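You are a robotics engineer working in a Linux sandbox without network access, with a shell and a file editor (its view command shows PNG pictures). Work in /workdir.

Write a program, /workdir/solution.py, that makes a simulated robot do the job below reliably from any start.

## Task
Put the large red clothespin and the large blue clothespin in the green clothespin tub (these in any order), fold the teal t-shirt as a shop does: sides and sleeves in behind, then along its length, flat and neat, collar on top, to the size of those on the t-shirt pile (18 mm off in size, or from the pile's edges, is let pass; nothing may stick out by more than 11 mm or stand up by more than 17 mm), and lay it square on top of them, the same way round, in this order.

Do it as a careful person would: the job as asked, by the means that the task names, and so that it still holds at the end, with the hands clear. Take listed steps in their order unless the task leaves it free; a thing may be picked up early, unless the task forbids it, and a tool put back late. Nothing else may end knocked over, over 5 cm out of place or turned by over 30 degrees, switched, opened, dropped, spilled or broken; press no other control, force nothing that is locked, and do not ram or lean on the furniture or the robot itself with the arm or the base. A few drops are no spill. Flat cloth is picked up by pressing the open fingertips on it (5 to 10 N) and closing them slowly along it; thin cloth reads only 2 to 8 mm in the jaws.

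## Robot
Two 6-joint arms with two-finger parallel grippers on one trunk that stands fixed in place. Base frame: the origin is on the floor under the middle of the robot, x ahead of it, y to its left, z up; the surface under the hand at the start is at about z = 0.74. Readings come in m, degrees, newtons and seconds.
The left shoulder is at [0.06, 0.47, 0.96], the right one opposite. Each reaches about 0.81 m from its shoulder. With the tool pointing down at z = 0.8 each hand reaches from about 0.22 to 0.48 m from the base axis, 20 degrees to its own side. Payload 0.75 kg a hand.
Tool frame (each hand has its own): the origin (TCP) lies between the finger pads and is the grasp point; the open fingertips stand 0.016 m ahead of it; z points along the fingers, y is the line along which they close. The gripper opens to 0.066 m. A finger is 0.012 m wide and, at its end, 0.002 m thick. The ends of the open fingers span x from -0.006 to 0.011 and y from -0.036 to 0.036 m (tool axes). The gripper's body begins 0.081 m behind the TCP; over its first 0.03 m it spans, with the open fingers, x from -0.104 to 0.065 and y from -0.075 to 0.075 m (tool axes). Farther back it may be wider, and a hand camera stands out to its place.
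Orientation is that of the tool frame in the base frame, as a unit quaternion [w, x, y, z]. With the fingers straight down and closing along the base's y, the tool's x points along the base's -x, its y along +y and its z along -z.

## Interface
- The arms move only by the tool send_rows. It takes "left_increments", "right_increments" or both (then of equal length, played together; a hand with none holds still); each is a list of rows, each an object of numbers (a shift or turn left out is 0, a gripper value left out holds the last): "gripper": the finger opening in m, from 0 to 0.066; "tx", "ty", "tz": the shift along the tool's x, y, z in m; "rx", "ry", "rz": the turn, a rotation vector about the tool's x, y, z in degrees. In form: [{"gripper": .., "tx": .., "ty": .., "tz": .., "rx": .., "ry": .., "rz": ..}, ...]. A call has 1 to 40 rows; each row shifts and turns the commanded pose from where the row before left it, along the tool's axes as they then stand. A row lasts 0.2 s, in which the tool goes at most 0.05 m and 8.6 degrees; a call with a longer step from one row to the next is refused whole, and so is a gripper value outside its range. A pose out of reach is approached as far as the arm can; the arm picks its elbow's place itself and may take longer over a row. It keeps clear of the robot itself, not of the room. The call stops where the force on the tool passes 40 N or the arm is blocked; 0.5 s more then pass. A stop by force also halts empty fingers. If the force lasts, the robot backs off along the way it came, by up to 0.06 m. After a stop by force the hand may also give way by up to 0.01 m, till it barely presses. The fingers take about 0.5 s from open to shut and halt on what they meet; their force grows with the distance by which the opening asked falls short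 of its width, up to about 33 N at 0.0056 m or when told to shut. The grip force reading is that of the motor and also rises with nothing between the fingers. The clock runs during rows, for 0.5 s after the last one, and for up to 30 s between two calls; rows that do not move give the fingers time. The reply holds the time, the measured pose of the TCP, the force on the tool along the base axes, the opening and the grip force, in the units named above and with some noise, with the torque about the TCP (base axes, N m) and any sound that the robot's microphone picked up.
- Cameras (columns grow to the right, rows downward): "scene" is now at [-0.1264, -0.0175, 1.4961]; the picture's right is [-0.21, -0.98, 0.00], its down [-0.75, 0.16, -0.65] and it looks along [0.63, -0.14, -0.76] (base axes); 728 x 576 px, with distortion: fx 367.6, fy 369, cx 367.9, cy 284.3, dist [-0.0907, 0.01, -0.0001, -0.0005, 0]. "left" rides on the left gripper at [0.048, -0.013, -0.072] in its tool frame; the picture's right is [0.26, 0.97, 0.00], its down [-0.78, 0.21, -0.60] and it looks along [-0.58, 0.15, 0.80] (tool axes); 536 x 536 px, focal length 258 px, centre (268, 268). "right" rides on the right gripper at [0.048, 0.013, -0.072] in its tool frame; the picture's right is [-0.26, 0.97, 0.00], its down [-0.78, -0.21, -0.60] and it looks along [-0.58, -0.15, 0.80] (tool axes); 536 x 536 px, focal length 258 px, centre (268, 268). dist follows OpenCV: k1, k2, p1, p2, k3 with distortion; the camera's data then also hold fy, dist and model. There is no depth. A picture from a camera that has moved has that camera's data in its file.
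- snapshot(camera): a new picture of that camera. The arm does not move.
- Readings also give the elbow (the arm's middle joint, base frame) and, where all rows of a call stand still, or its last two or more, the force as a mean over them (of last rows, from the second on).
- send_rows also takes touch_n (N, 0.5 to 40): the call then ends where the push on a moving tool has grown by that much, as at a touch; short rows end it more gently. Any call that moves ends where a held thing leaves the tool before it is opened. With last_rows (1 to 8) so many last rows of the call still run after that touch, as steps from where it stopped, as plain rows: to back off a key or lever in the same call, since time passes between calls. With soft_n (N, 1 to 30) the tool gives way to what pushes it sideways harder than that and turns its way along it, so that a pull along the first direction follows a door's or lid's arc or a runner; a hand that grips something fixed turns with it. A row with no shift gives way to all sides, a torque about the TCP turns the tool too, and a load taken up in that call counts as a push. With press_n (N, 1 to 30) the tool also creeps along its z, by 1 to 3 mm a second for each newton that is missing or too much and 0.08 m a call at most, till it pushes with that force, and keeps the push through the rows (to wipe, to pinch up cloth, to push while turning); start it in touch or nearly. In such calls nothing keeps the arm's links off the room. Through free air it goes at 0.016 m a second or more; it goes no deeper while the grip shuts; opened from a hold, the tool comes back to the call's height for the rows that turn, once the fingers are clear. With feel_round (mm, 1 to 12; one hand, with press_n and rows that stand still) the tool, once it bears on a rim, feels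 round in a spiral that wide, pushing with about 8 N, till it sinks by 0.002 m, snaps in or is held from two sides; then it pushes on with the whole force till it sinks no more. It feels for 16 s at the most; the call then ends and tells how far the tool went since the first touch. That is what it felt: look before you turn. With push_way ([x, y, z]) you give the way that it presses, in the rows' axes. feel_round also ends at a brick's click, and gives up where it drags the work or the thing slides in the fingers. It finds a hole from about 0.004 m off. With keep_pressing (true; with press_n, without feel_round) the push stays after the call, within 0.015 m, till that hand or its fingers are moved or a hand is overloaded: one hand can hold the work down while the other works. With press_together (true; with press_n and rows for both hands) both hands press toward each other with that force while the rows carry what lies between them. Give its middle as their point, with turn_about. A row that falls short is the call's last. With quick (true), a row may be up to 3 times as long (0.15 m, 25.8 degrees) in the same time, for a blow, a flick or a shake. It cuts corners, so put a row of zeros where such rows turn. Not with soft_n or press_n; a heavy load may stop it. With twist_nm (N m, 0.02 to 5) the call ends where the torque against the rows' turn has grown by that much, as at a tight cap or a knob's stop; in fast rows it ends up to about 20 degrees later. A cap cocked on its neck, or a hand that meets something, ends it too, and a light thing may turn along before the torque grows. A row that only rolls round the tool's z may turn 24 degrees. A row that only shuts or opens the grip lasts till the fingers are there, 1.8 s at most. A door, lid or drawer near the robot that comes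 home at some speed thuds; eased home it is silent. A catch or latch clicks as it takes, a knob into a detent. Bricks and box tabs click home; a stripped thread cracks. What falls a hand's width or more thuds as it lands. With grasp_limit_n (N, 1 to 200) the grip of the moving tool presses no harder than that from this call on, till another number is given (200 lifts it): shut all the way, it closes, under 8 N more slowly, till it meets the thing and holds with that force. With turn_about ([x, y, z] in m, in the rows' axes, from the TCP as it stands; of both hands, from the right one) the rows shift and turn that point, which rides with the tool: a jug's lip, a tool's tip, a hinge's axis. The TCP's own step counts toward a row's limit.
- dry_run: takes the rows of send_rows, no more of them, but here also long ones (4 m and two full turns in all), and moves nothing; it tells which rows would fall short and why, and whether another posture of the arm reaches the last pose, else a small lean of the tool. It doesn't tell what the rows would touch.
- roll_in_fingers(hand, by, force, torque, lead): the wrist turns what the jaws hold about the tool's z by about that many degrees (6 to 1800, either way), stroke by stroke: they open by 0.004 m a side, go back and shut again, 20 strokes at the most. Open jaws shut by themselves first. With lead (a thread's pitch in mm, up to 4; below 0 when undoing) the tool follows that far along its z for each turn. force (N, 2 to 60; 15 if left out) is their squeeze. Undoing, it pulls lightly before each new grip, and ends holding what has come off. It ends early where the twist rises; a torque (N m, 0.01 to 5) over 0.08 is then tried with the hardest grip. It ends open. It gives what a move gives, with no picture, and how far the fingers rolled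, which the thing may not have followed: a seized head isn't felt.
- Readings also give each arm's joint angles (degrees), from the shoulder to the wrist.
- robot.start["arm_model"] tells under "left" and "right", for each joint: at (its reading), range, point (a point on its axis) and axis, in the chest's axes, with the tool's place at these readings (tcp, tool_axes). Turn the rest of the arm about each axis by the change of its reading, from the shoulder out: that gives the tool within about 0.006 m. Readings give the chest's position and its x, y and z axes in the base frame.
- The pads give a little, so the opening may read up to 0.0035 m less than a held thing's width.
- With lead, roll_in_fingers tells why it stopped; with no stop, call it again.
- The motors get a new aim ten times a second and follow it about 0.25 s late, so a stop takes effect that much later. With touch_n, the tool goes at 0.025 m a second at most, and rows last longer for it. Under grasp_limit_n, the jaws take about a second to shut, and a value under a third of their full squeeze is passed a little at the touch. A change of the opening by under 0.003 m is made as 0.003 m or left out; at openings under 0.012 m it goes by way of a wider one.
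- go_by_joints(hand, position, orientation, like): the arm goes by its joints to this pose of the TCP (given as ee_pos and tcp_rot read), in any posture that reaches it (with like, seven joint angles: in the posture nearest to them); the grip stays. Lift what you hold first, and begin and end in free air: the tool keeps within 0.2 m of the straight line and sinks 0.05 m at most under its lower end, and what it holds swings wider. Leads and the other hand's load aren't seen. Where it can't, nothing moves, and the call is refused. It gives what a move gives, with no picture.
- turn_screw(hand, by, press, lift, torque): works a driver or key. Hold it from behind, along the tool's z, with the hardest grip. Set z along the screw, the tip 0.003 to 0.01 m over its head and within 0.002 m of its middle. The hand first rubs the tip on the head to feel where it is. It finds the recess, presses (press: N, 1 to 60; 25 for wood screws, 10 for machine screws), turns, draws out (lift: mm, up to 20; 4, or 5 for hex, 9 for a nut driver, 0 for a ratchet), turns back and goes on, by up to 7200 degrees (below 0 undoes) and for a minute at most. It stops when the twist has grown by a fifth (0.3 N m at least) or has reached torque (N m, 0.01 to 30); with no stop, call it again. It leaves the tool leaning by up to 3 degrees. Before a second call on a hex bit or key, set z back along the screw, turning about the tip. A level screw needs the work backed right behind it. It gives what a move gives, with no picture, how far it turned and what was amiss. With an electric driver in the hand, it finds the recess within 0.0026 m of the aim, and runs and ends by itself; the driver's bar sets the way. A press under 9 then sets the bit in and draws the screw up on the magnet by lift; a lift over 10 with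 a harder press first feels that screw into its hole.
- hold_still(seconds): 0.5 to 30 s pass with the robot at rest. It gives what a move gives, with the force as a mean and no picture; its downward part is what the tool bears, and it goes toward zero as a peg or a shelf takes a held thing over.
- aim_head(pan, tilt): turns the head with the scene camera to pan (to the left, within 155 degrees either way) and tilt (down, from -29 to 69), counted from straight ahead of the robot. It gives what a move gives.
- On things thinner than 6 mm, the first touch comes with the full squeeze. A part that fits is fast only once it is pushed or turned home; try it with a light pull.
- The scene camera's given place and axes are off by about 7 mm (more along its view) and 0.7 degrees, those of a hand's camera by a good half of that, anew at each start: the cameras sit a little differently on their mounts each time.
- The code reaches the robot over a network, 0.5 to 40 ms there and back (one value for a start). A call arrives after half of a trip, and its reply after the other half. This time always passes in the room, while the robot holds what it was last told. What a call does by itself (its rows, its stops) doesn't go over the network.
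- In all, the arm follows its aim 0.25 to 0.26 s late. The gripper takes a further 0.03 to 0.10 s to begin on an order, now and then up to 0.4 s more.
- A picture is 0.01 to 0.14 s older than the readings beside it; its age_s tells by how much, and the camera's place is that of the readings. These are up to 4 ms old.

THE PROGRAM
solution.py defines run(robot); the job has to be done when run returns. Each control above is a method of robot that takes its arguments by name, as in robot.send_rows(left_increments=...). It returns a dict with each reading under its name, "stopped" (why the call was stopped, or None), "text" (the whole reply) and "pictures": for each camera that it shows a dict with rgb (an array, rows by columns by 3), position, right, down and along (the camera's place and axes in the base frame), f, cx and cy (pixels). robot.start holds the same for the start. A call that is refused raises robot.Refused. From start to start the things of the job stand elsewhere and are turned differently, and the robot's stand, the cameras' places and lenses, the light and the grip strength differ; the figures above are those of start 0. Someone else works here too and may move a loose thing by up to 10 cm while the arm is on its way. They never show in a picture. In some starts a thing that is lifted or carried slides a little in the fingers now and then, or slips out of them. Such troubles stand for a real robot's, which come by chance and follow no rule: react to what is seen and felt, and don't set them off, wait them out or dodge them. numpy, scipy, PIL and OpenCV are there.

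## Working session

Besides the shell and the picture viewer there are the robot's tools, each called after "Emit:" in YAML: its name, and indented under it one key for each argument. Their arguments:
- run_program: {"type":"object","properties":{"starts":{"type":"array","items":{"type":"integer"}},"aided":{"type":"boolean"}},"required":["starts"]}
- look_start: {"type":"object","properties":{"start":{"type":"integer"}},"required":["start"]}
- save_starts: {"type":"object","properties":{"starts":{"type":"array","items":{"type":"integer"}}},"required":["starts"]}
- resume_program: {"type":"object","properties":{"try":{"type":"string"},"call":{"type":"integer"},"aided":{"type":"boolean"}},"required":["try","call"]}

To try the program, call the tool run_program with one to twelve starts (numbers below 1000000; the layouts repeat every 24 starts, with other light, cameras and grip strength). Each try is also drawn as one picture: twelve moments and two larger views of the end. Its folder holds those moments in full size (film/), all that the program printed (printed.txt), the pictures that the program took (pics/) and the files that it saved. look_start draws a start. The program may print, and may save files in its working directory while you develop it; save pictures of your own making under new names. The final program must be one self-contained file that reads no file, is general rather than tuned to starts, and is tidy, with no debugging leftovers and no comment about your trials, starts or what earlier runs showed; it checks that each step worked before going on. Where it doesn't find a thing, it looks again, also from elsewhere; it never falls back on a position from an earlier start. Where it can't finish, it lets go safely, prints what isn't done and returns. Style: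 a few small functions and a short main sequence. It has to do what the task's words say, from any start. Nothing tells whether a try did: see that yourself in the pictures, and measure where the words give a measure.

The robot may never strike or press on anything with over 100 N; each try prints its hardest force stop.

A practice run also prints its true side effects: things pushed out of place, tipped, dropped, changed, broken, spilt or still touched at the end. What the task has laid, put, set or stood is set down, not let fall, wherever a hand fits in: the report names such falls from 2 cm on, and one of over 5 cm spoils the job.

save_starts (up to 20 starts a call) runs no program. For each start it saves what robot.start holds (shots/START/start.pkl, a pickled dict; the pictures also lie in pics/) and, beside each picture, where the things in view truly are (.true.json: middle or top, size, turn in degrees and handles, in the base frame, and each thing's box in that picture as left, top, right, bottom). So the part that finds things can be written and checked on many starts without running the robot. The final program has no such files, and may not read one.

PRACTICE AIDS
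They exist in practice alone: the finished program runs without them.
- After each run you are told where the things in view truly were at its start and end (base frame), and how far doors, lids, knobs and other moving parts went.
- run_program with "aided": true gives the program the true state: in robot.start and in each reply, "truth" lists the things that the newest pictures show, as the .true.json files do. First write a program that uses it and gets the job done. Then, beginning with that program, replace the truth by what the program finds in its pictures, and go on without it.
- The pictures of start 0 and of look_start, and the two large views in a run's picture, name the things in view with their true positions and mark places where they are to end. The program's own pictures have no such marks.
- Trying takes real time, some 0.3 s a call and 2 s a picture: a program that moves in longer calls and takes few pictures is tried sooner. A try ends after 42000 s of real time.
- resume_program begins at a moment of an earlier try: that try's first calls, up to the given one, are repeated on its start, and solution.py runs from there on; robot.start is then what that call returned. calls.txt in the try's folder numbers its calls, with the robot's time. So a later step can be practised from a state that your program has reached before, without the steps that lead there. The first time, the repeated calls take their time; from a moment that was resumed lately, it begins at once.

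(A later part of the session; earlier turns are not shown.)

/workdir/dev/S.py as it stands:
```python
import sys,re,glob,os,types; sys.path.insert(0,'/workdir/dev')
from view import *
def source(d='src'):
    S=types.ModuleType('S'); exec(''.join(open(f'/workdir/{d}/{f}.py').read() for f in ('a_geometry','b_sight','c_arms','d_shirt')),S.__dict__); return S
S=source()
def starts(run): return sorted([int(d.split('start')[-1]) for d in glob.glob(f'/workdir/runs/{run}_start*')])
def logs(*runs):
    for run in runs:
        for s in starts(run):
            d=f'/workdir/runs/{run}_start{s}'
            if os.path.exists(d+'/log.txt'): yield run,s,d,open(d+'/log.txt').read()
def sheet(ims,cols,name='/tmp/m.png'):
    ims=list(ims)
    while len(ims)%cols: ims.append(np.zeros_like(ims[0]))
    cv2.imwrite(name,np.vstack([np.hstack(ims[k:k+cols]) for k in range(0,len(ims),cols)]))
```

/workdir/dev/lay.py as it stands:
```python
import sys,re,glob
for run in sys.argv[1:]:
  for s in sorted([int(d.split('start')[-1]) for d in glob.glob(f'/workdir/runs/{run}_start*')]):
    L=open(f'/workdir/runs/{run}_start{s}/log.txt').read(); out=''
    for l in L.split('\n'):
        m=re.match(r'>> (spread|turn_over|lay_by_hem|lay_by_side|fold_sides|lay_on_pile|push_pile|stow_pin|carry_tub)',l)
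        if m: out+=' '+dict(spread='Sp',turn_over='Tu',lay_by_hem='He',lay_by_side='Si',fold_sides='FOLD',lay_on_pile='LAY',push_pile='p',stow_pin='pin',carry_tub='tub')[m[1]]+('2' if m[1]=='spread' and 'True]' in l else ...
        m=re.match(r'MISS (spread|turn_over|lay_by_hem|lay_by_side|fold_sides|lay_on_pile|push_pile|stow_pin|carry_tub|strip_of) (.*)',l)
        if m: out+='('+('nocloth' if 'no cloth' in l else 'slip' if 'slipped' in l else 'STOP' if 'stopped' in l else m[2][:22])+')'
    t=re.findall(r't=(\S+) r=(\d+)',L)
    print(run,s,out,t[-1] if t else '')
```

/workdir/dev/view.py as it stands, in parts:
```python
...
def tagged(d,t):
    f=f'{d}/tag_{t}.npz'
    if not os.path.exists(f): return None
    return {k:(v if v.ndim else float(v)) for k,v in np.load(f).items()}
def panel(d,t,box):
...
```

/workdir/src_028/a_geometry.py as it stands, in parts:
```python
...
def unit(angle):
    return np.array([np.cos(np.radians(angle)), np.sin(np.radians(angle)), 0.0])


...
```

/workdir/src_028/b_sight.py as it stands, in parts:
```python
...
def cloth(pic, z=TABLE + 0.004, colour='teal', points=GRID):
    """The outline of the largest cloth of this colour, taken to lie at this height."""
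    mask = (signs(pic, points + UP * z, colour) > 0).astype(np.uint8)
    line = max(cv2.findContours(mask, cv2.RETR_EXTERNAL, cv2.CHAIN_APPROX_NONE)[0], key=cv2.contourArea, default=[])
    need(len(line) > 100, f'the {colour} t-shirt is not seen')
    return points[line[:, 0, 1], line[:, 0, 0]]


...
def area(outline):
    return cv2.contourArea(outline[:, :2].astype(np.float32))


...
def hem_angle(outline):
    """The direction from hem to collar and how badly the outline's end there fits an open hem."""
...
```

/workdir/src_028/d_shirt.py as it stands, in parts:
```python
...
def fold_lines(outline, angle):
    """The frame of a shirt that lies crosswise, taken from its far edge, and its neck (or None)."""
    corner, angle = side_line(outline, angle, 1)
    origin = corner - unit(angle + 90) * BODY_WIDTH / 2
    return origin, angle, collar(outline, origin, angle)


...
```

View /tmp/m.png

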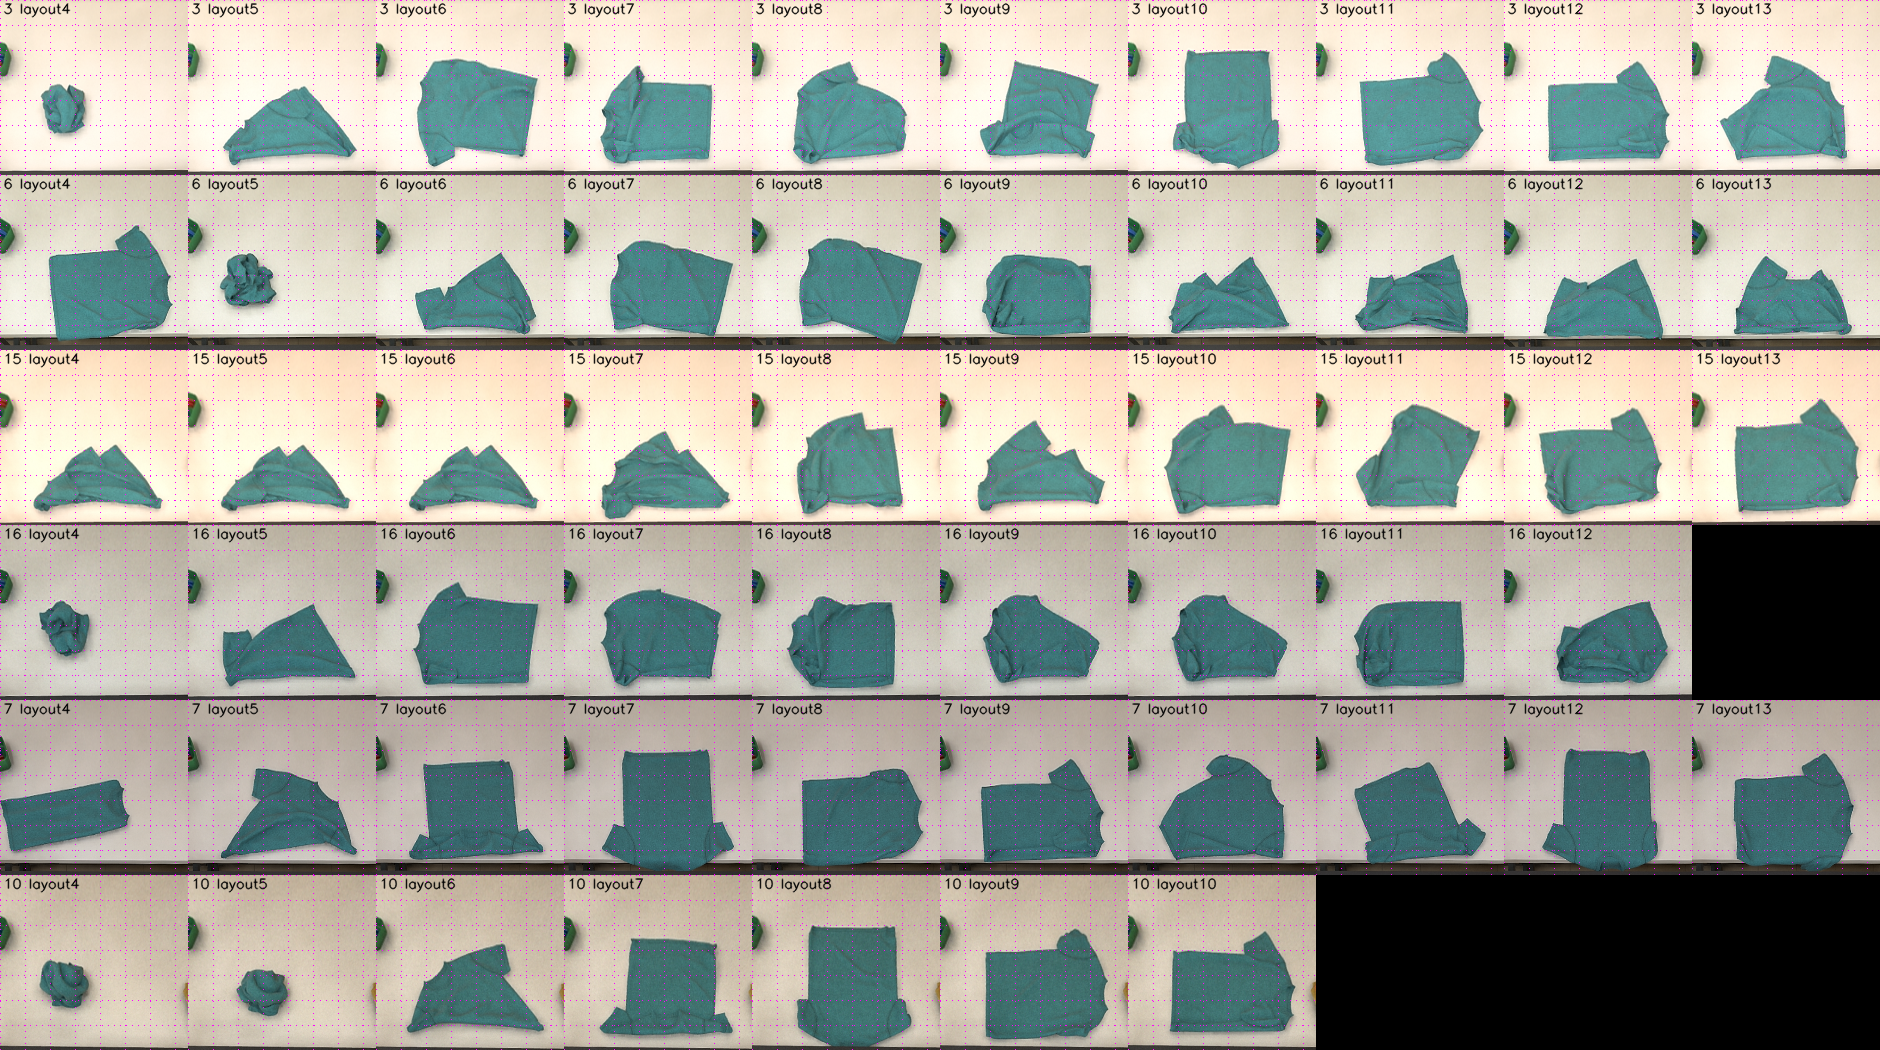

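```bash
cd /workdir; grep -v PILE runs/028_start15/log.txt | grep -A32 -m1 '>> spread' | cut -c1-250; echo; for s in 10 23; do grep -v PILE runs/028_start$s/log.txt | grep -B14 -A14 'MISS carry_tub' | cut -c1-150; echo; done; grep -v PILE runs/028_start6/log.txt | grep -B16 'MISS pinch' | cut -c1-250
```

```text
>> spread ['S', 'pic', '[..]']
>> pinch ['pic', {'left': [0.553, 0.158, 0.0]}, {'left': -43.913}]
#44 t=67.2 r=95 l [0.553 0.158 0.781] [-44   0   0] err=[-2  2 -2] F=[-13.9, 9.2, 2.3] w=0.041
#45 snap left spreadL0 
<< offset [-0.011, -0.005, -0.0]
#46 t=69.2 r=137 l [0.55  0.144 0.761] [-44   1   0] err=[ 5 -7 15] F=[-11.2, 6.6, 13.6] w=0.0049
<< pinch {'left': [0.543, 0.152, 0.0]}
#47 t=76.2 r=294 l [0.382 0.377 0.864] [-44  19  -6] err=[ 2 -3  4] F=[0.6, -0.9, 3.5] w=0.0042
#48 snap scene taketrailing0 own=[[0.443, -0.066, 0.743], [0.483, 0.122, 0.747], [0.381, 0.395, 0.815], [0.392, -0.079, 0.75]] neck=[0.51, 0.175, 0.742] open=0.38 top=0.871  [0.    0.006 0.   ]
>> pinch ['pic', {'right': [0.473, -0.025, 0.0]}]
#49 t=79.7 r=366 r [ 0.472 -0.025  0.788] [47  4  5] err=[-1 -1  4] F=[-13.0, -14.0, 1.2] w=0.0422
#50 snap right taketrailingR0 
<< offset [-0.001, -0.007, -0.0]
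#51 t=81.7 r=417 r [ 0.474 -0.02   0.76 ] [47  5  6] err=[ 1 11 18] F=[-3.1, -0.7, 9.3] w=0.008
<< pinch {'right': [0.473, -0.032, 0.0]}
#52 t=83.6 r=467 l [0.391 0.372 0.913] [-45   1  -1] err=[114 162 145] F=[2.1, -2.4, 1.2] w=0.0042
#52 t=83.6 r=467 r [ 0.469 -0.038  0.908] [47  6  6] err=[177 173 140] F=[-6.5, -8.2, 1.0] w=0.0
   !! stopped in row 5 (right hand): the held thing left the tool; the commanded pose is now the measured one
MISS spread stopped in row 5 (right hand): the held thing left the tool; the commanded pose is now the measured one
>> put_down []
#53 t=84.5 r=486 r [ 0.468 -0.037  0.909] [47  6  6] err=[-1  0 -2] F=[-12.1, -14.2, -2.0] w=0.035
#54 t=87.7 r=545 r [ 0.334 -0.495  0.995] [0 0 1] err=[ 5  5 -5] F=[7.1, -1.3, 1.4] w=0.035
#55 t=93.6 r=675 l [0.45  0.18  0.803] [-45  16 -12] err=[ 0 -1  3] F=[0.3, -1.3, 3.5] w=0.0042
#56 t=94.6 r=720 l [0.456 0.175 0.78 ] [-45  18 -13] err=[ 6 -5 15] F=[-7.0, 4.3, 18.0] w=0.0042
#57 t=95.5 r=783 l [0.457 0.174 0.78 ] [-45  18 -13] err=[ 7 -6 12] F=[-3.0, 1.1, 12.2] w=0.0334
#57 t=95.5 r=783 r [ 0.331 -0.496  0.996] [0 0 1] err=[ 1  4 -7] F=[3.8, 0.8, -1.2] w=0.035
#58 t=98.3 r=863 l [0.326 0.498 0.993] [ 0 -1  0] err=[-4 -2 -7] F=[0.2, -1.2, -3.6] w=0.035
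#58 t=98.3 r=863 r [ 0.33  -0.497  0.999] [0 0 1] err=[ 0  3 -1] F=[0.7, 0.2, 3.8] w=0.035
#59 snap scene layout1 own=[[0.469, 0.19, 0.741], [0.507, 0.163, 0.763], [0.426, 0.195, 0.814], [0.413, 0.153, 0.741]] neck=[0.521, 0.188, 0.768] open=0.17 top=0.834  [-0.     0.004  0.   ]
<< hem_angle [-51, 0.047]
>> spread ['S', 'pic', '[..]']
>> pinch ['pic', {'left': [0.494, 0.265, 0.0]}, {'left': -30.361}]
#60 t=101.0 r=882 l [0.493 0.269 0.783] [-30   0   0] err=[-3  6  0] F=[-6.3, 3.9, 2.9] w=0.041

#296 t=659.3 r=8022 r [ 0.286 -0.366  0.77 ] [-71   7 -20] err=[  10  -28 -109] F=[2.8, 1.0, -1.9] w=0.066
#297 t=660.8 r=8024 r [ 0.272 -0.342  0.882] [-71   6 -21] err=[-3 -3  3] F=[-1.0, -0.7, -4.1] w=0.066
#298 t=663.5 r=8026 r [ 0.598 -0.602  1.114] [ 0 22 -4] err=[-2 -2 -6] F=[-14.2, 3.3, -7.5] w=0.066
#299 snap scene seepile11 own=[[0.493, -0.431, 0.783], [0.48, -0.47, 0.8], [0.433, -0.454, 0.792], [0.417, -0.468, 0.807]] neck=[0.471, -0.435, 0.81] 
<< box [[0.369, -0.467, 0.0], 16.091]
#300 t=666.2 r=8029 r [ 0.333 -0.503  1.004] [0 0 1] err=[ 3 -3  4] F=[6.4, -2.4, 1.4] w=0.066
>> carry_tub ['S', [0.47, 0.256, 0.0]]
#301 snap scene find7 own=[[0.493, -0.431, 0.783], [0.48, -0.47, 0.8], [0.433, -0.454, 0.792], [0.417, -0.468, 0.807]] neck=[0.471, -0.435, 0.81] open
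<< locate [[0.672, 0.43, 0.0], 66]
#302 t=669.5 r=8033 l [0.629 0.447 0.846] [65 -1  0] err=[-1 -2  0] F=[-16.0, 0.9, -0.1] w=0.035
#303 snap scene overtub3 own=[[0.493, -0.431, 0.783], [0.48, -0.47, 0.8], [0.433, -0.454, 0.792], [0.417, -0.468, 0.807]] neck=[0.471, -0.435, 0.81] o
<< locate [[0.672, 0.43, 0.0], 66]
#304 t=670.5 r=8035 l [0.63  0.447 0.847] [66  0  0] err=[ 0 -2  0] F=[-17.4, 0.8, 0.4] w=0.035
#305 t=672.5 r=8037 l [0.634 0.448 0.796] [66  0  0] err=[ 4 -2  4] F=[-4.9, 1.1, 4.2] w=0.0
MISS carry_tub the grip is empty
>> put_down []
#306 t=673.4 r=8038 l [0.633 0.448 0.796] [66  0  0] err=[ 3 -1  1] F=[3.4, 0.8, 3.5] w=0.035
#306 t=673.4 r=8038 r [ 0.329 -0.502  1.003] [ 0 -1  2] err=[-1 -2  0] F=[2.5, -1.9, -2.8] w=0.0354
#307 t=676.2 r=8041 l [0.334 0.496 1.003] [0 0 0] err=[ 4 -4  3] F=[6.0, -0.5, 2.8] w=0.0354
#307 t=676.2 r=8041 r [ 0.33  -0.502  1.008] [0 0 1] err=[ 0 -2  8] F=[1.0, -0.6, 3.6] w=0.0354
>> carry_tub ['S', [0.47, 0.256, 0.0]]
#308 snap scene find8 own=[[0.493, -0.431, 0.783], [0.48, -0.47, 0.8], [0.433, -0.454, 0.792], [0.417, -0.468, 0.807]] neck=[0.471, -0.435, 0.81] open
<< locate [[0.698, 0.416, 0.0], 68]
#309 t=679.6 r=8044 l [0.655 0.433 0.845] [67  4 -1] err=[ 0  0 -2] F=[-16.3, 2.3, -0.8] w=0.0354
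#310 snap scene overtub4 own=[[0.493, -0.431, 0.783], [0.48, -0.47, 0.8], [0.433, -0.454, 0.792], [0.417, -0.468, 0.807]] neck=[0.471, -0.435, 0.81] o
<< locate [[0.698, 0.418, 0.0], 68]
#311 t=680.5 r=8046 l [0.657 0.433 0.846] [67  4 -1] err=[ 1 -2 -1] F=[-8.0, -0.1, 0.8] w=0.0354
#312 t=682.9 r=8048 l [0.654 0.433 0.777] [67  1  0] err=[ -1  -4 -15] F=[6.3, 0.5, -4.5] w=0.002
#313 t=685.6 r=8051 l [0.433 0.273 0.781] [67  3  0] err=[6 0 4] F=[3.2, -1.1, 1.2] w=0.002

>> push_pile [[[0.454, -0.356, 0.0], 21.477], [[0.49, -0.497, 0.0], 2.936], 22, 0.011]
#288 t=646.7 r=7774 r [ 0.492 -0.348  0.874] [-87  -1 -21] err=[-4  1 -5] F=[-0.5, -0.1, -3.9] w=0.0655
#289 t=649.4 r=7776 r [ 0.6   -0.608  1.119] [-1 22 -4] err=[ 0 -9 -1] F=[-12.5, 3.3, -7.2] w=0.0655
#290 snap scene seepile11 own=[[0.599, -0.448, 0.786], [0.573, -0.513, 0.794], [0.509, -0.482, 0.791], [0.511, -0.533, 0.798]] neck=[0.584, -0.495, 0.
<< box [[0.474, -0.498, 0.0], 0.0]
#291 t=652.1 r=7779 r [ 0.33  -0.502  1.004] [0 0 2] err=[ 0 -2  4] F=[6.8, -1.0, 1.8] w=0.0655
>> carry_tub ['S', [0.466, 0.252, 0.0]]
#292 snap scene find7 own=[[0.599, -0.448, 0.786], [0.573, -0.513, 0.794], [0.509, -0.482, 0.791], [0.511, -0.533, 0.798]] neck=[0.584, -0.495, 0.792]
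<< locate [[0.668, 0.42, 0.0], -90]
#293 t=656.3 r=7783 l [0.627 0.42  0.846] [-90  -1  -1] err=[ 5  0 -1] F=[-15.6, 1.7, -0.3] w=0.0342
#294 snap scene overtub3 own=[[0.599, -0.448, 0.786], [0.573, -0.513, 0.794], [0.509, -0.482, 0.791], [0.511, -0.533, 0.798]] neck=[0.584, -0.495, 0.7
<< locate [[0.67, 0.424, 0.0], -90]
#295 t=657.2 r=7785 l [0.628 0.42  0.846] [-90  -1  -1] err=[ 4 -4 -1] F=[-16.8, 2.6, -0.3] w=0.0342
#296 t=659.2 r=7787 l [0.634 0.42  0.796] [-90   1  -1] err=[12 -7  4] F=[3.9, -1.2, 7.8] w=0.0
MISS carry_tub the grip is empty
>> put_down []
#297 t=660.1 r=7788 l [0.632 0.42  0.796] [-90   0  -1] err=[10 -6  0] F=[0.0, -0.4, 4.5] w=0.0354
#297 t=660.1 r=7788 r [ 0.326 -0.501  1.003] [ 0 -1  2] err=[-5 -1  0] F=[1.4, -1.8, -2.9] w=0.0348
#298 t=663.4 r=7791 l [0.339 0.501 0.996] [-1  0 -1] err=[ 9  1 -4] F=[6.1, -0.1, 2.0] w=0.0351
#298 t=663.4 r=7791 r [ 0.327 -0.502  1.008] [0 0 2] err=[-3 -2  8] F=[-0.4, -0.9, 3.8] w=0.0348
>> carry_tub ['S', [0.466, 0.252, 0.0]]
#299 snap scene find8 own=[[0.599, -0.448, 0.786], [0.573, -0.513, 0.794], [0.509, -0.482, 0.791], [0.511, -0.533, 0.798]] neck=[0.584, -0.495, 0.792]
<< locate [[0.7, 0.42, 0.0], -90]
#300 t=667.1 r=7795 l [0.658 0.42  0.843] [-90   4  -1] err=[ 4  0 -4] F=[-17.8, 1.5, 0.1] w=0.0351
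#301 snap scene overtub4 own=[[0.599, -0.448, 0.786], [0.573, -0.513, 0.794], [0.509, -0.482, 0.791], [0.511, -0.533, 0.798]] neck=[0.584, -0.495, 0.7
<< locate [[0.7, 0.424, 0.0], -90]
#302 t=668.1 r=7796 l [0.659 0.42  0.843] [-90   4  -1] err=[ 5 -4 -4] F=[-7.8, -0.3, 0.8] w=0.0351
#303 t=670.4 r=7798 l [0.654 0.421 0.78 ] [-90   2  -1] err=[  3  -5 -12] F=[-10.2, 0.8, -1.9] w=0.002
#304 t=673.1 r=7802 l [0.428 0.249 0.78 ] [-90   4   0] err=[ 8 -3  3] F=[2.0, -0.4, 1.6] w=0.002

#68 t=117.7 r=1048 r [ 0.671 -0.151  0.768] [27 27 14] err=[-4  7  0] F=[-16.3, -7.7, 3.6] w=0.0346
#69 t=121.0 r=1068 l [0.336 0.497 0.997] [ 0  0 -1] err=[ 6 -3 -3] F=[5.9, -0.5, 1.5] w=0.0346
#69 t=121.0 r=1068 r [ 0.332 -0.496  0.997] [0 0 1] err=[ 2  4 -3] F=[6.7, 0.3, 1.8] w=0.0346
#70 snap scene layout2 own=[[0.682, -0.161, 0.742], [0.68, 0.157, 0.747], [0.303, 0.257, 0.749], [0.311, -0.25, 0.75]] neck=[0.25, 0.006, 0.691] open=0.94 top=0.764  [0.004 0.004 0.   ]
<< hem_angle [-180, 0.003]
>> lay_by_side ['S', 'pic', '[..]', -180, -1]
>> pinch ['pic', {'left': [0.66, 0.151, 0.0], 'right': [0.287, 0.151, 0.0]}]
#71 t=125.1 r=1072 l [0.655 0.153 0.787] [-28  24 -13] err=[ 0 -1  1] F=[-7.0, 4.6, 2.2] w=0.0407
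#71 t=125.1 r=1072 r [0.287 0.149 0.791] [70  8 21] err=[2 2 5] F=[-0.4, 1.2, 3.3] w=0.0407
#72 snap left laybysideL0 
<< offset [0.015, 0.003, -0.0]
#73 snap right laybysideR0 
<< offset [-0.005, 0.003, -0.0]
#74 t=126.5 r=1090 l [0.672 0.146 0.78 ] [-28  26 -14] err=[  1 -12  33] F=[6.7, -3.7, -1.0] w=0.0407
#74 t=126.5 r=1090 r [0.287 0.151 0.763] [70  9 21] err=[ 7  2 20] F=[4.5, 13.2, 0.0] w=0.0407
   !! left hand out of reach, approached as far as the arm can: row 3 (row 3: joint 2 at its end (1 is at the shoulder); short by 0.01 m and 0.0 degrees) | stopped in row 4 (left hand): the force on the tool passed its limit a
MISS pinch stopped in row 4 (left hand): the force on the tool passed its limit at 40 N (the readings are from after the stop); the commanded pose is now the measured one
--
#246 t=529.2 r=6949 r [ 0.288 -0.186  0.764] [23 -1 -1] err=[-3 -5 -7] F=[4.3, 3.3, -5.6] w=0.0353
#247 t=532.0 r=6963 l [0.326 0.499 0.986] [ 0 -3  0] err=[ -4  -1 -14] F=[-2.8, -0.5, -3.7] w=0.0353
#247 t=532.0 r=6963 r [ 0.326 -0.497  0.995] [ 0 -1  0] err=[-4  3 -5] F=[-3.6, 0.7, -3.0] w=0.0353
#248 snap scene layout7 own=[[0.282, -0.181, 0.751], [0.529, -0.274, 0.742], [0.565, -0.019, 0.743], [0.3, 0.197, 0.755]] neck=[0.514, 0.195, 0.742] open=0.8 top=0.772  [0.006 0.007 0.   ]
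<< hem_angle [75, 0.009]
>> turn_over ['S', 'pic', '[..]']
>> pinch ['pic', {'left': [0.622, 0.067, 0.0], 'right': [0.526, -0.255, 0.0]}]
#249 t=535.7 r=6971 l [0.615 0.076 0.768] [-34  25 -18] err=[ -2   5 -18] F=[-6.9, 4.8, 7.9] w=0.041
#249 t=535.7 r=6971 r [ 0.526 -0.257  0.781] [24 -1  0] err=[-2 -3 -2] F=[0.5, -0.5, 2.9] w=0.041
#250 snap left turnoverL1 
<< offset [0.014, -0.008, -0.0]
#251 snap right turnoverR1 
<< offset [0.002, -0.006, -0.0]
#252 t=537.0 r=6984 l [0.632 0.064 0.787] [-35  26 -19] err=[ 0  4 24] F=[6.6, -4.9, 0.8] w=0.0414
#252 t=537.0 r=6984 r [ 0.526 -0.257  0.758] [25 -1 -1] err=[-5  1 13] F=[2.2, 0.7, -1.1] w=0.041
   !! left hand out of reach, approached as far as the arm can: row 2 (row 2: joint 2 at its end (1 is at the shoulder); short by 0.014 m and 0.0 degrees) | stopped in row 3 (left hand): the force on the tool passed its limit 
MISS pinch stopped in row 3 (left hand): the force on the tool passed its limit at 40 N (the readings are from after the stop); the commanded pose is now the measured one
```

```bash
cd /workdir; python3 dev/view.py 028 10,23 find6,find7,overtub3,find8,overtub4 0.55 0.8 0.3 0.55 0.0007 0.775; for s in 0 1 4 5 10 17 23; do echo $s; grep -v -e PILE -e '!!' -e snap runs/028_start$s/log.txt | grep -A14 -m1 '>> carry_tub' | cut -c1-120; done | head -64
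```

```text
0
>> carry_tub ['S', [0.658, 0.43, 0.0]]
<< locate [[0.55, 0.214, 0.0], -64]
#35 t=48.2 r=61 l [0.508 0.194 0.845] [-64  -1   0] err=[-1  0 -2] F=[-10.9, 6.7, 0.5] w=0.035
<< locate [[0.55, 0.214, 0.0], -64]
#37 t=49.1 r=63 l [0.508 0.194 0.845] [-64  -1   0] err=[-1  0 -2] F=[-9.8, 5.7, 0.6] w=0.035
#38 t=51.5 r=65 l [0.507 0.194 0.779] [-64  -1   0] err=[ -2   0 -13] F=[8.6, -5.8, -4.0] w=0.002
#39 t=54.0 r=69 l [0.613 0.406 0.777] [-64  -1  -1] err=[-3 -4  0] F=[-13.4, 0.1, 7.4] w=0.002
#40 t=54.9 r=70 l [0.613 0.406 0.776] [-64  -1  -1] err=[-3 -4 -4] F=[-14.1, 2.1, 1.9] w=0.035
#41 t=57.6 r=72 l [0.334 0.498 0.996] [-1  0 -1] err=[ 4 -2 -4] F=[6.4, 0.2, 1.1] w=0.035
<< locate [[0.652, 0.426, 0.0], -66]
ROUND 0
>> put_pile_back ['S']
<< hem_angle [-24, 0.025]
>> spread ['S', 'pic', '[..]']
>> pinch ['pic', {'left': [0.51, -0.045, 0.0]}, {'left': -23.87}]
1
>> carry_tub ['S', [0.658, 0.43, 0.0]]
<< locate [[0.536, 0.214, 0.0], -54]
#35 t=47.5 r=62 l [0.493 0.186 0.847] [-53   0   0] err=[-6 -1  0] F=[-10.2, 5.5, -0.6] w=0.0341
<< locate [[0.536, 0.214, 0.0], -54]
#37 t=48.4 r=64 l [0.494 0.185 0.847] [-54   0   0] err=[-5 -2  0] F=[-10.0, 6.8, -0.2] w=0.0341
#38 t=50.7 r=66 l [0.497 0.184 0.782] [-54  -1   0] err=[ -4  -3 -10] F=[4.8, -4.4, -3.6] w=0.0019
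#39 t=53.2 r=70 l [0.62  0.398 0.781] [-54   0  -1] err=[ 0 -5  4] F=[-15.9, 2.0, 6.6] w=0.0019
#40 t=54.1 r=71 l [0.62  0.398 0.778] [-54  -1  -1] err=[-1 -5 -2] F=[-15.9, 1.8, 1.7] w=0.0348
#41 t=56.6 r=73 l [0.336 0.497 0.999] [-1  0 -1] err=[ 6 -3 -1] F=[6.8, 0.5, 2.5] w=0.0348
<< locate [[0.662, 0.434, 0.0], -56]
ROUND 0
>> put_pile_back ['S']
<< hem_angle [-3, 0.024]
>> spread ['S', 'pic', '[..]']
>> pinch ['pic', {'right': [0.47, -0.093, 0.0]}]
4
>> carry_tub ['S', [0.658, 0.43, 0.0]]
<< locate [[0.562, 0.22, 0.0], 54]
#35 t=51.8 r=68 l [0.521 0.246 0.849] [54  0  0] err=[-4 -1  2] F=[-9.2, 5.5, -0.2] w=0.0341
<< locate [[0.562, 0.22, 0.0], 54]
#37 t=52.6 r=70 l [0.523 0.246 0.849] [54  0  0] err=[-2 -1  2] F=[-9.9, 5.0, 1.3] w=0.0341
#38 t=54.9 r=72 l [0.522 0.247 0.783] [54 -1  1] err=[-4 -1 -9] F=[-1.0, 0.2, -3.3] w=0.0019
#39 t=57.2 r=75 l [0.62  0.454 0.782] [54  0 -1] err=[-1 -3  5] F=[-14.4, 0.5, 6.6] w=0.0019
#40 t=58.2 r=77 l [0.62  0.454 0.778] [54 -1 -1] err=[-1 -3 -2] F=[-9.3, 0.6, 1.0] w=0.035
#41 t=60.7 r=79 l [0.333 0.498 1.   ] [ 0  0 -1] err=[ 3 -2  0] F=[5.8, -1.1, 1.5] w=0.035
<< locate [[0.666, 0.428, 0.0], 50]
ROUND 0
>> put_pile_back ['S']
<< hem_angle [-9, 0.025]
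>> spread ['S', 'pic', '[..]']
>> pinch ['pic', {'left': [0.463, 0.03, 0.0]}, {'left': -11.014}]
5
>> carry_tub ['S', [0.658, 0.43, 0.0]]
<< locate [[0.56, 0.256, 0.0], 64]
#35 t=49.8 r=64 l [0.516 0.279 0.847] [64  0  0] err=[-2  3  0] F=[-9.3, 4.3, 0.9] w=0.0343
<< locate [[0.56, 0.256, 0.0], 64]
#37 t=50.7 r=65 l [0.518 0.278 0.847] [64  0  0] err=[-1  2  0] F=[-10.3, 5.3, 0.2] w=0.0343
#38 t=53.2 r=68 l [0.519 0.277 0.784] [64 -1  0] err=[ 0  2 -8] F=[10.1, -5.1, -3.3] w=0.0022
#39 t=55.4 r=71 l [0.616 0.449 0.783] [64  0  0] err=[ 0 -1  6] F=[-15.3, 0.4, 6.9] w=0.002
#40 t=56.3 r=72 l [0.618 0.449 0.777] [64  0  0] err=[ 1 -1 -3] F=[3.1, -0.3, 0.0] w=0.035
#41 t=59.0 r=74 l [0.333 0.5   1.   ] [0 0 0] err=[3 0 0] F=[6.5, -0.4, 1.0] w=0.035
<< locate [[0.67, 0.43, 0.0], 68]
ROUND 0
>> put_pile_back ['S']
<< hem_angle [3, 0.025]
>> spread ['S', 'pic', '[..]']
>> pinch ['pic', {'left': [0.453, -0.05, 0.0]}, {'left': -2.529}]
```

View /tmp/m.png

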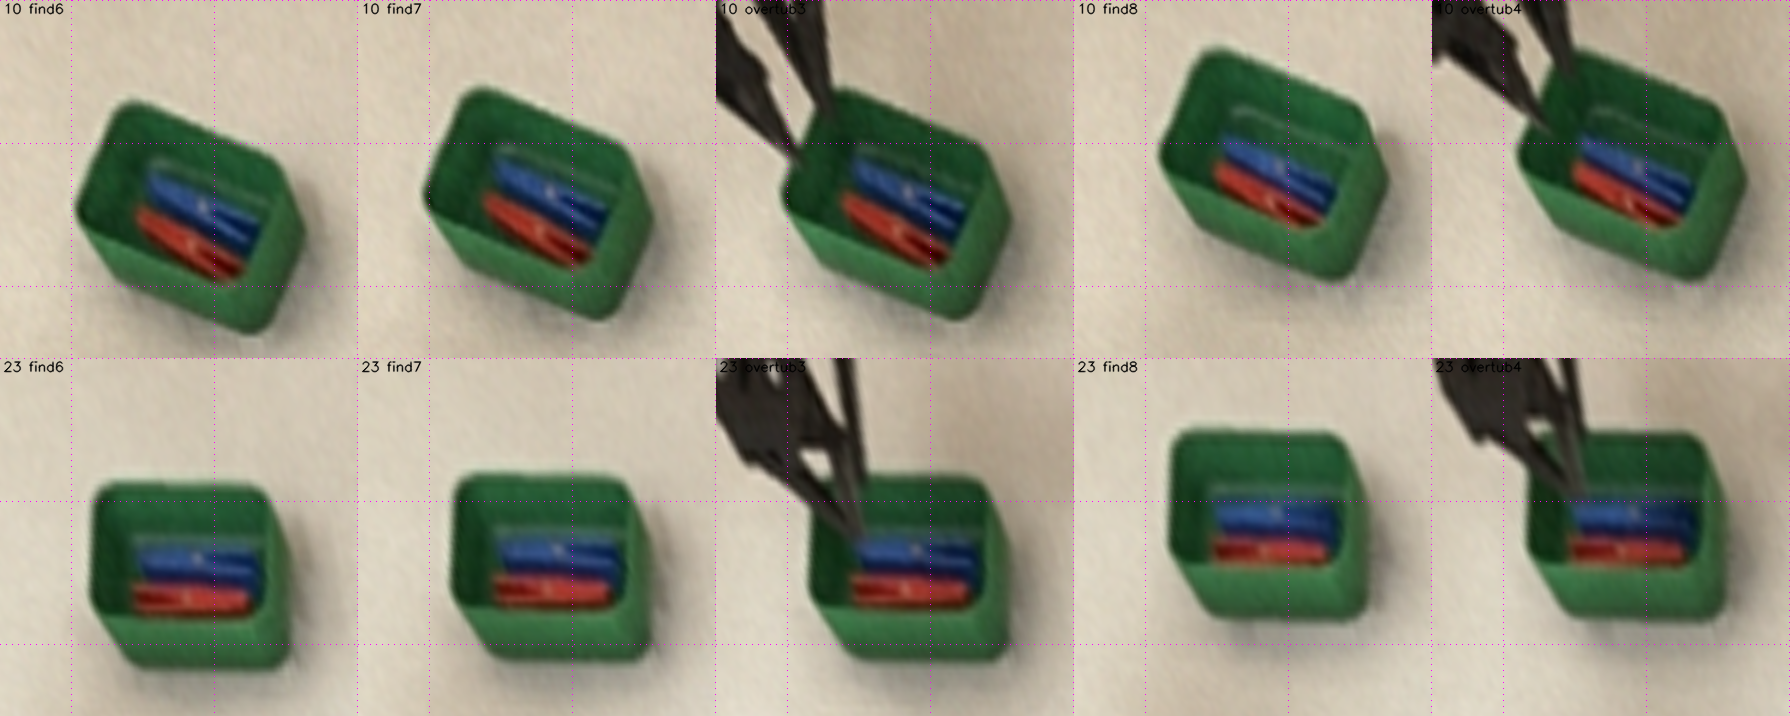

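```bash
cd /workdir; python3 dev/lay.py 024 025 026 027; cat > /tmp/r2.py <<'E'
import sys; sys.path.insert(0,'/workdir/dev')
from S import *
ims=[]
for run,s,d,L in logs('024','025','026','027','028'):
    for m in re.finditer(r'snap scene (layout\d+) own=(\[\[.*?\]\]) neck=(\[.*?\]) open=(\S+)',L):
        p=tagged(d,m[1])
        if p is None: continue
        o=S.cloth(p); a,mis=S.hem_angle(o)
        if abs(a+90)<30 and mis<0.0125 and S.area(o)>0.11:
            og,an,nk=S.fold_lines(o,a)
            own=np.array(eval(m[2])); neck=np.array(eval(m[3])); hem=own[:2].mean(0); face=np.cross(own[1]-own[0],neck-hem)[2]
            if nk is None or mis>0.009 or abs((nk-og)@S.unit(an+90))>0.024:
                im=panel(d,m[1],[0.2,0.8,-0.33,0.37,0.002,0.745]).copy(); cv2.putText(im,f'{run} f{face:.2f} m{mis*1000:.1f} '+('no neck' if nk is None else f'{(nk-og)@S.unit(an+90):.3f}'),(3,28),0,0.45,(0,0,200),1,cv2.LINE_AA); ims.append(im)
sheet(ims,5)
E
python3 /tmp/r2.py
```

```text
024 0  pin pin tub Sp He Si- FOLD p p LAY p p tub ('312.4', '2490')
024 1  pin pin tub Sp He Si- FOLD(the sides are not fold) ('191.8', '1418')
024 3  pin pin tub Sp He Si- FOLD p p LAY p p p tub ('324.5', '2440')
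024 4  pin pin tub Sp He Si- FOLD p p LAY p p p p p tub ('329.4', '2430')
024 5  pin pin tub Sp He Si- FOLD p p LAY p p p p p tub ('331.6', '2404')
024 6  pin pin tub Sp He Si- Si Tu Tu He Si- Si Si Tu Tu He Si- Tu Tu(nocloth) ('394.1', '2608')
024 7  pin pin tub Sp He Si- FOLD p p p LAY p p p p p tub ('357.3', '2494')
024 10  pin pin tub Sp He Si- FOLD p p LAY p p tub ('322.4', '2503')
024 15  pin pin tub Sp He Si- FOLD p p LAY p p tub ('327.9', '2516')
024 16  pin pin tub Sp He Si- FOLD p p LAY p p p p p tub ('339.7', '2369')
024 17  pin pin tub Sp He Si- FOLD p p LAY p p tub ('323.4', '2389')
024 23  pin pin tub Sp He Si- FOLD(the sides are not fold) ('180.4', '1344')
025 0  pin pin tub Sp He Si- FOLD p p LAY p p tub ('277.9', '1653')
025 1  pin pin tub Sp He Si- FOLD p p LAY p p tub ('300.4', '1922')
025 3  pin pin tub Sp He Si- FOLD p p LAY p p tub ('318.1', '2073')
025 4  pin pin tub Sp He Si- FOLD p p LAY p p p p p tub(the grip is empty) tub ('319.0', '1830')
025 5  pin pin tub Sp He Si- FOLD p p LAY p p p p p tub ('314.8', '1803')
025 6  pin pin tub Sp He Si- FOLD p p LAY p p p p p tub ('336.0', '2047')
025 7  pin pin tub Sp He Si- Si Si FOLD p p p LAY p p p p p tub ('359.8', '1988')
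025 10  pin pin tub Sp He Si- FOLD p p LAY p p tub ('300.7', '1833')
025 15  pin pin tub Sp He Si- FOLD p p LAY p p tub ('294.0', '1792')
025 16  pin pin tub Sp He Si- FOLD p p LAY p p tub ('302.9', '1923')
025 17  pin pin tub Sp He Si- FOLD p p LAY p p tub ('322.7', '2002')
025 23  pin pin tub Sp He Si- FOLD p p LAY p p p p p tub ('310.8', '1844')
026 0  pin pin tub Sp He Si- FOLD(nocloth) Tu Si Tu Tu Si Si Si Tu Tu He Tu(nocloth) He Tu Tu(nocloth) Tu Sp2 ('532.5', '5384')
026 1  pin pin tub Sp He Si- FOLD(nocloth) Tu Tu Tu(nocloth) Sp2 Tu(STOP) Tu(STOP) Tu(STOP) Sp2 Tu He Si- Si FOLD p p LAY p p tub ('628.9', '6251')
026 3  pin pin tub Sp He Si- FOLD p p LAY p p tub ('559.3', '5807')
026 4  pin pin tub Sp He Si- FOLD(nocloth) Tu(STOP) Tu Tu Sp2 Tu(STOP) Tu Tu Sp2 Tu(STOP) Tu(STOP) Tu(STOP) Sp2 Tu(STOP) Tu(STOP) Tu(STOP) Sp2(STOP) ('632.0', '6678')
026 5  pin pin tub Sp He Si- FOLD(nocloth) Tu(nocloth) Tu(nocloth) Tu(nocloth) Sp2 Tu(STOP) Tu(STOP) Tu He Si- Si FOLD p p LAY p p tub ('688.4', '6815')
026 6  pin pin tub Sp He Si- FOLD p p p LAY p p p tub ('549.6', '5502')
026 7  pin pin tub Sp He Si- Si Si FOLD(nocloth) Tu(nocloth) Tu Tu Si Si Si Sp2(nocloth) Sp2(nocloth) Sp2 Tu Si(nocloth) Si Si Sp2 Tu(STOP) Tu ('701.4', '7015')
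026 10  pin pin tub Sp He Si-(STOP) Si- FOLD p p LAY p p tub ('544.7', '5613')
026 15  pin pin tub Sp He Si- FOLD(nocloth) Tu Tu Tu(nocloth) Sp2 Tu(STOP) Tu He Si- Si FOLD p p LAY p p tub ('692.5', '6714')
026 16  pin pin tub Sp He Si- FOLD(the sides are not fold)(the sides are not fold) Tu Tu(STOP) Tu(STOP) Sp2 Tu He Si- FOLD p p LAY p p tub ('605.4', '6043')
026 17  pin pin tub Sp Sp2 Sp2(STOP) Sp2 Sp2 Tu He Si- Si Si Sp2 Tu Si Tu Tu He Si- Si Si Sp2 Tu Tu He Si- Si FOLD(the sides are not fold)(the sides are not fold) ('851.6', '8175')
026 23  pin pin tub Sp He Si- FOLD(nocloth) Tu Tu Tu(nocloth) Sp2 Tu(STOP) Tu Si(nocloth) Si(nocloth) Si(nocloth) Sp2 Tu(STOP) Tu He Si- FOLD p p LAY p p tub ('739.0', '6623')
027 2  pin pin tub Sp He Si- FOLD p p p LAY p p p tub ('330.2', '3228')
027 8  pin pin tub Sp He Si- FOLD p p LAY p p tub ('313.8', '3194')
027 9  pin pin tub Sp He Si- FOLD p p p LAY p p p tub ('327.5', '3095')
027 11  pin pin tub Sp He Si- FOLD p p LAY p p tub ('305.8', '3037')
027 12  pin pin tub Sp He Si- FOLD p p LAY p p tub ('278.9', '2556')
027 13  pin pin tub Sp He Si- FOLD p LAY p tub ('261.1', '2486')
027 14  pin pin tub Sp He Si- FOLD p LAY p tub ('265.2', '2699')
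027 18  pin pin tub(the tub is not where i) tub Sp He Si- FOLD p p p LAY p p p tub ('387.3', '3306')
027 19  pin pin tub Sp He Si- FOLD p p p LAY p p p tub ('331.8', '3297')
027 20  pin pin tub Sp He Si-(slip) Sp Tu He Si- Si Si Si Sp Tu Si(the hands would meet) Si(STOP) Si(STOP) Si(the hands would meet) Si(the hands would meet) Si(STOP) Si(STOP) Si(STOP) Sp Tu He Si- Si Sp Tu Tu Tu Si FOLD p p LAY p p tub ('842.9', '7008')
027 21  pin pin tub Sp He Si- Si Si FOLD p p LAY p p tub ('332.7', '3173')
027 22  pin pin tub Sp He Si- FOLD p p LAY p p p p p tub ('337.0', '3161')
```

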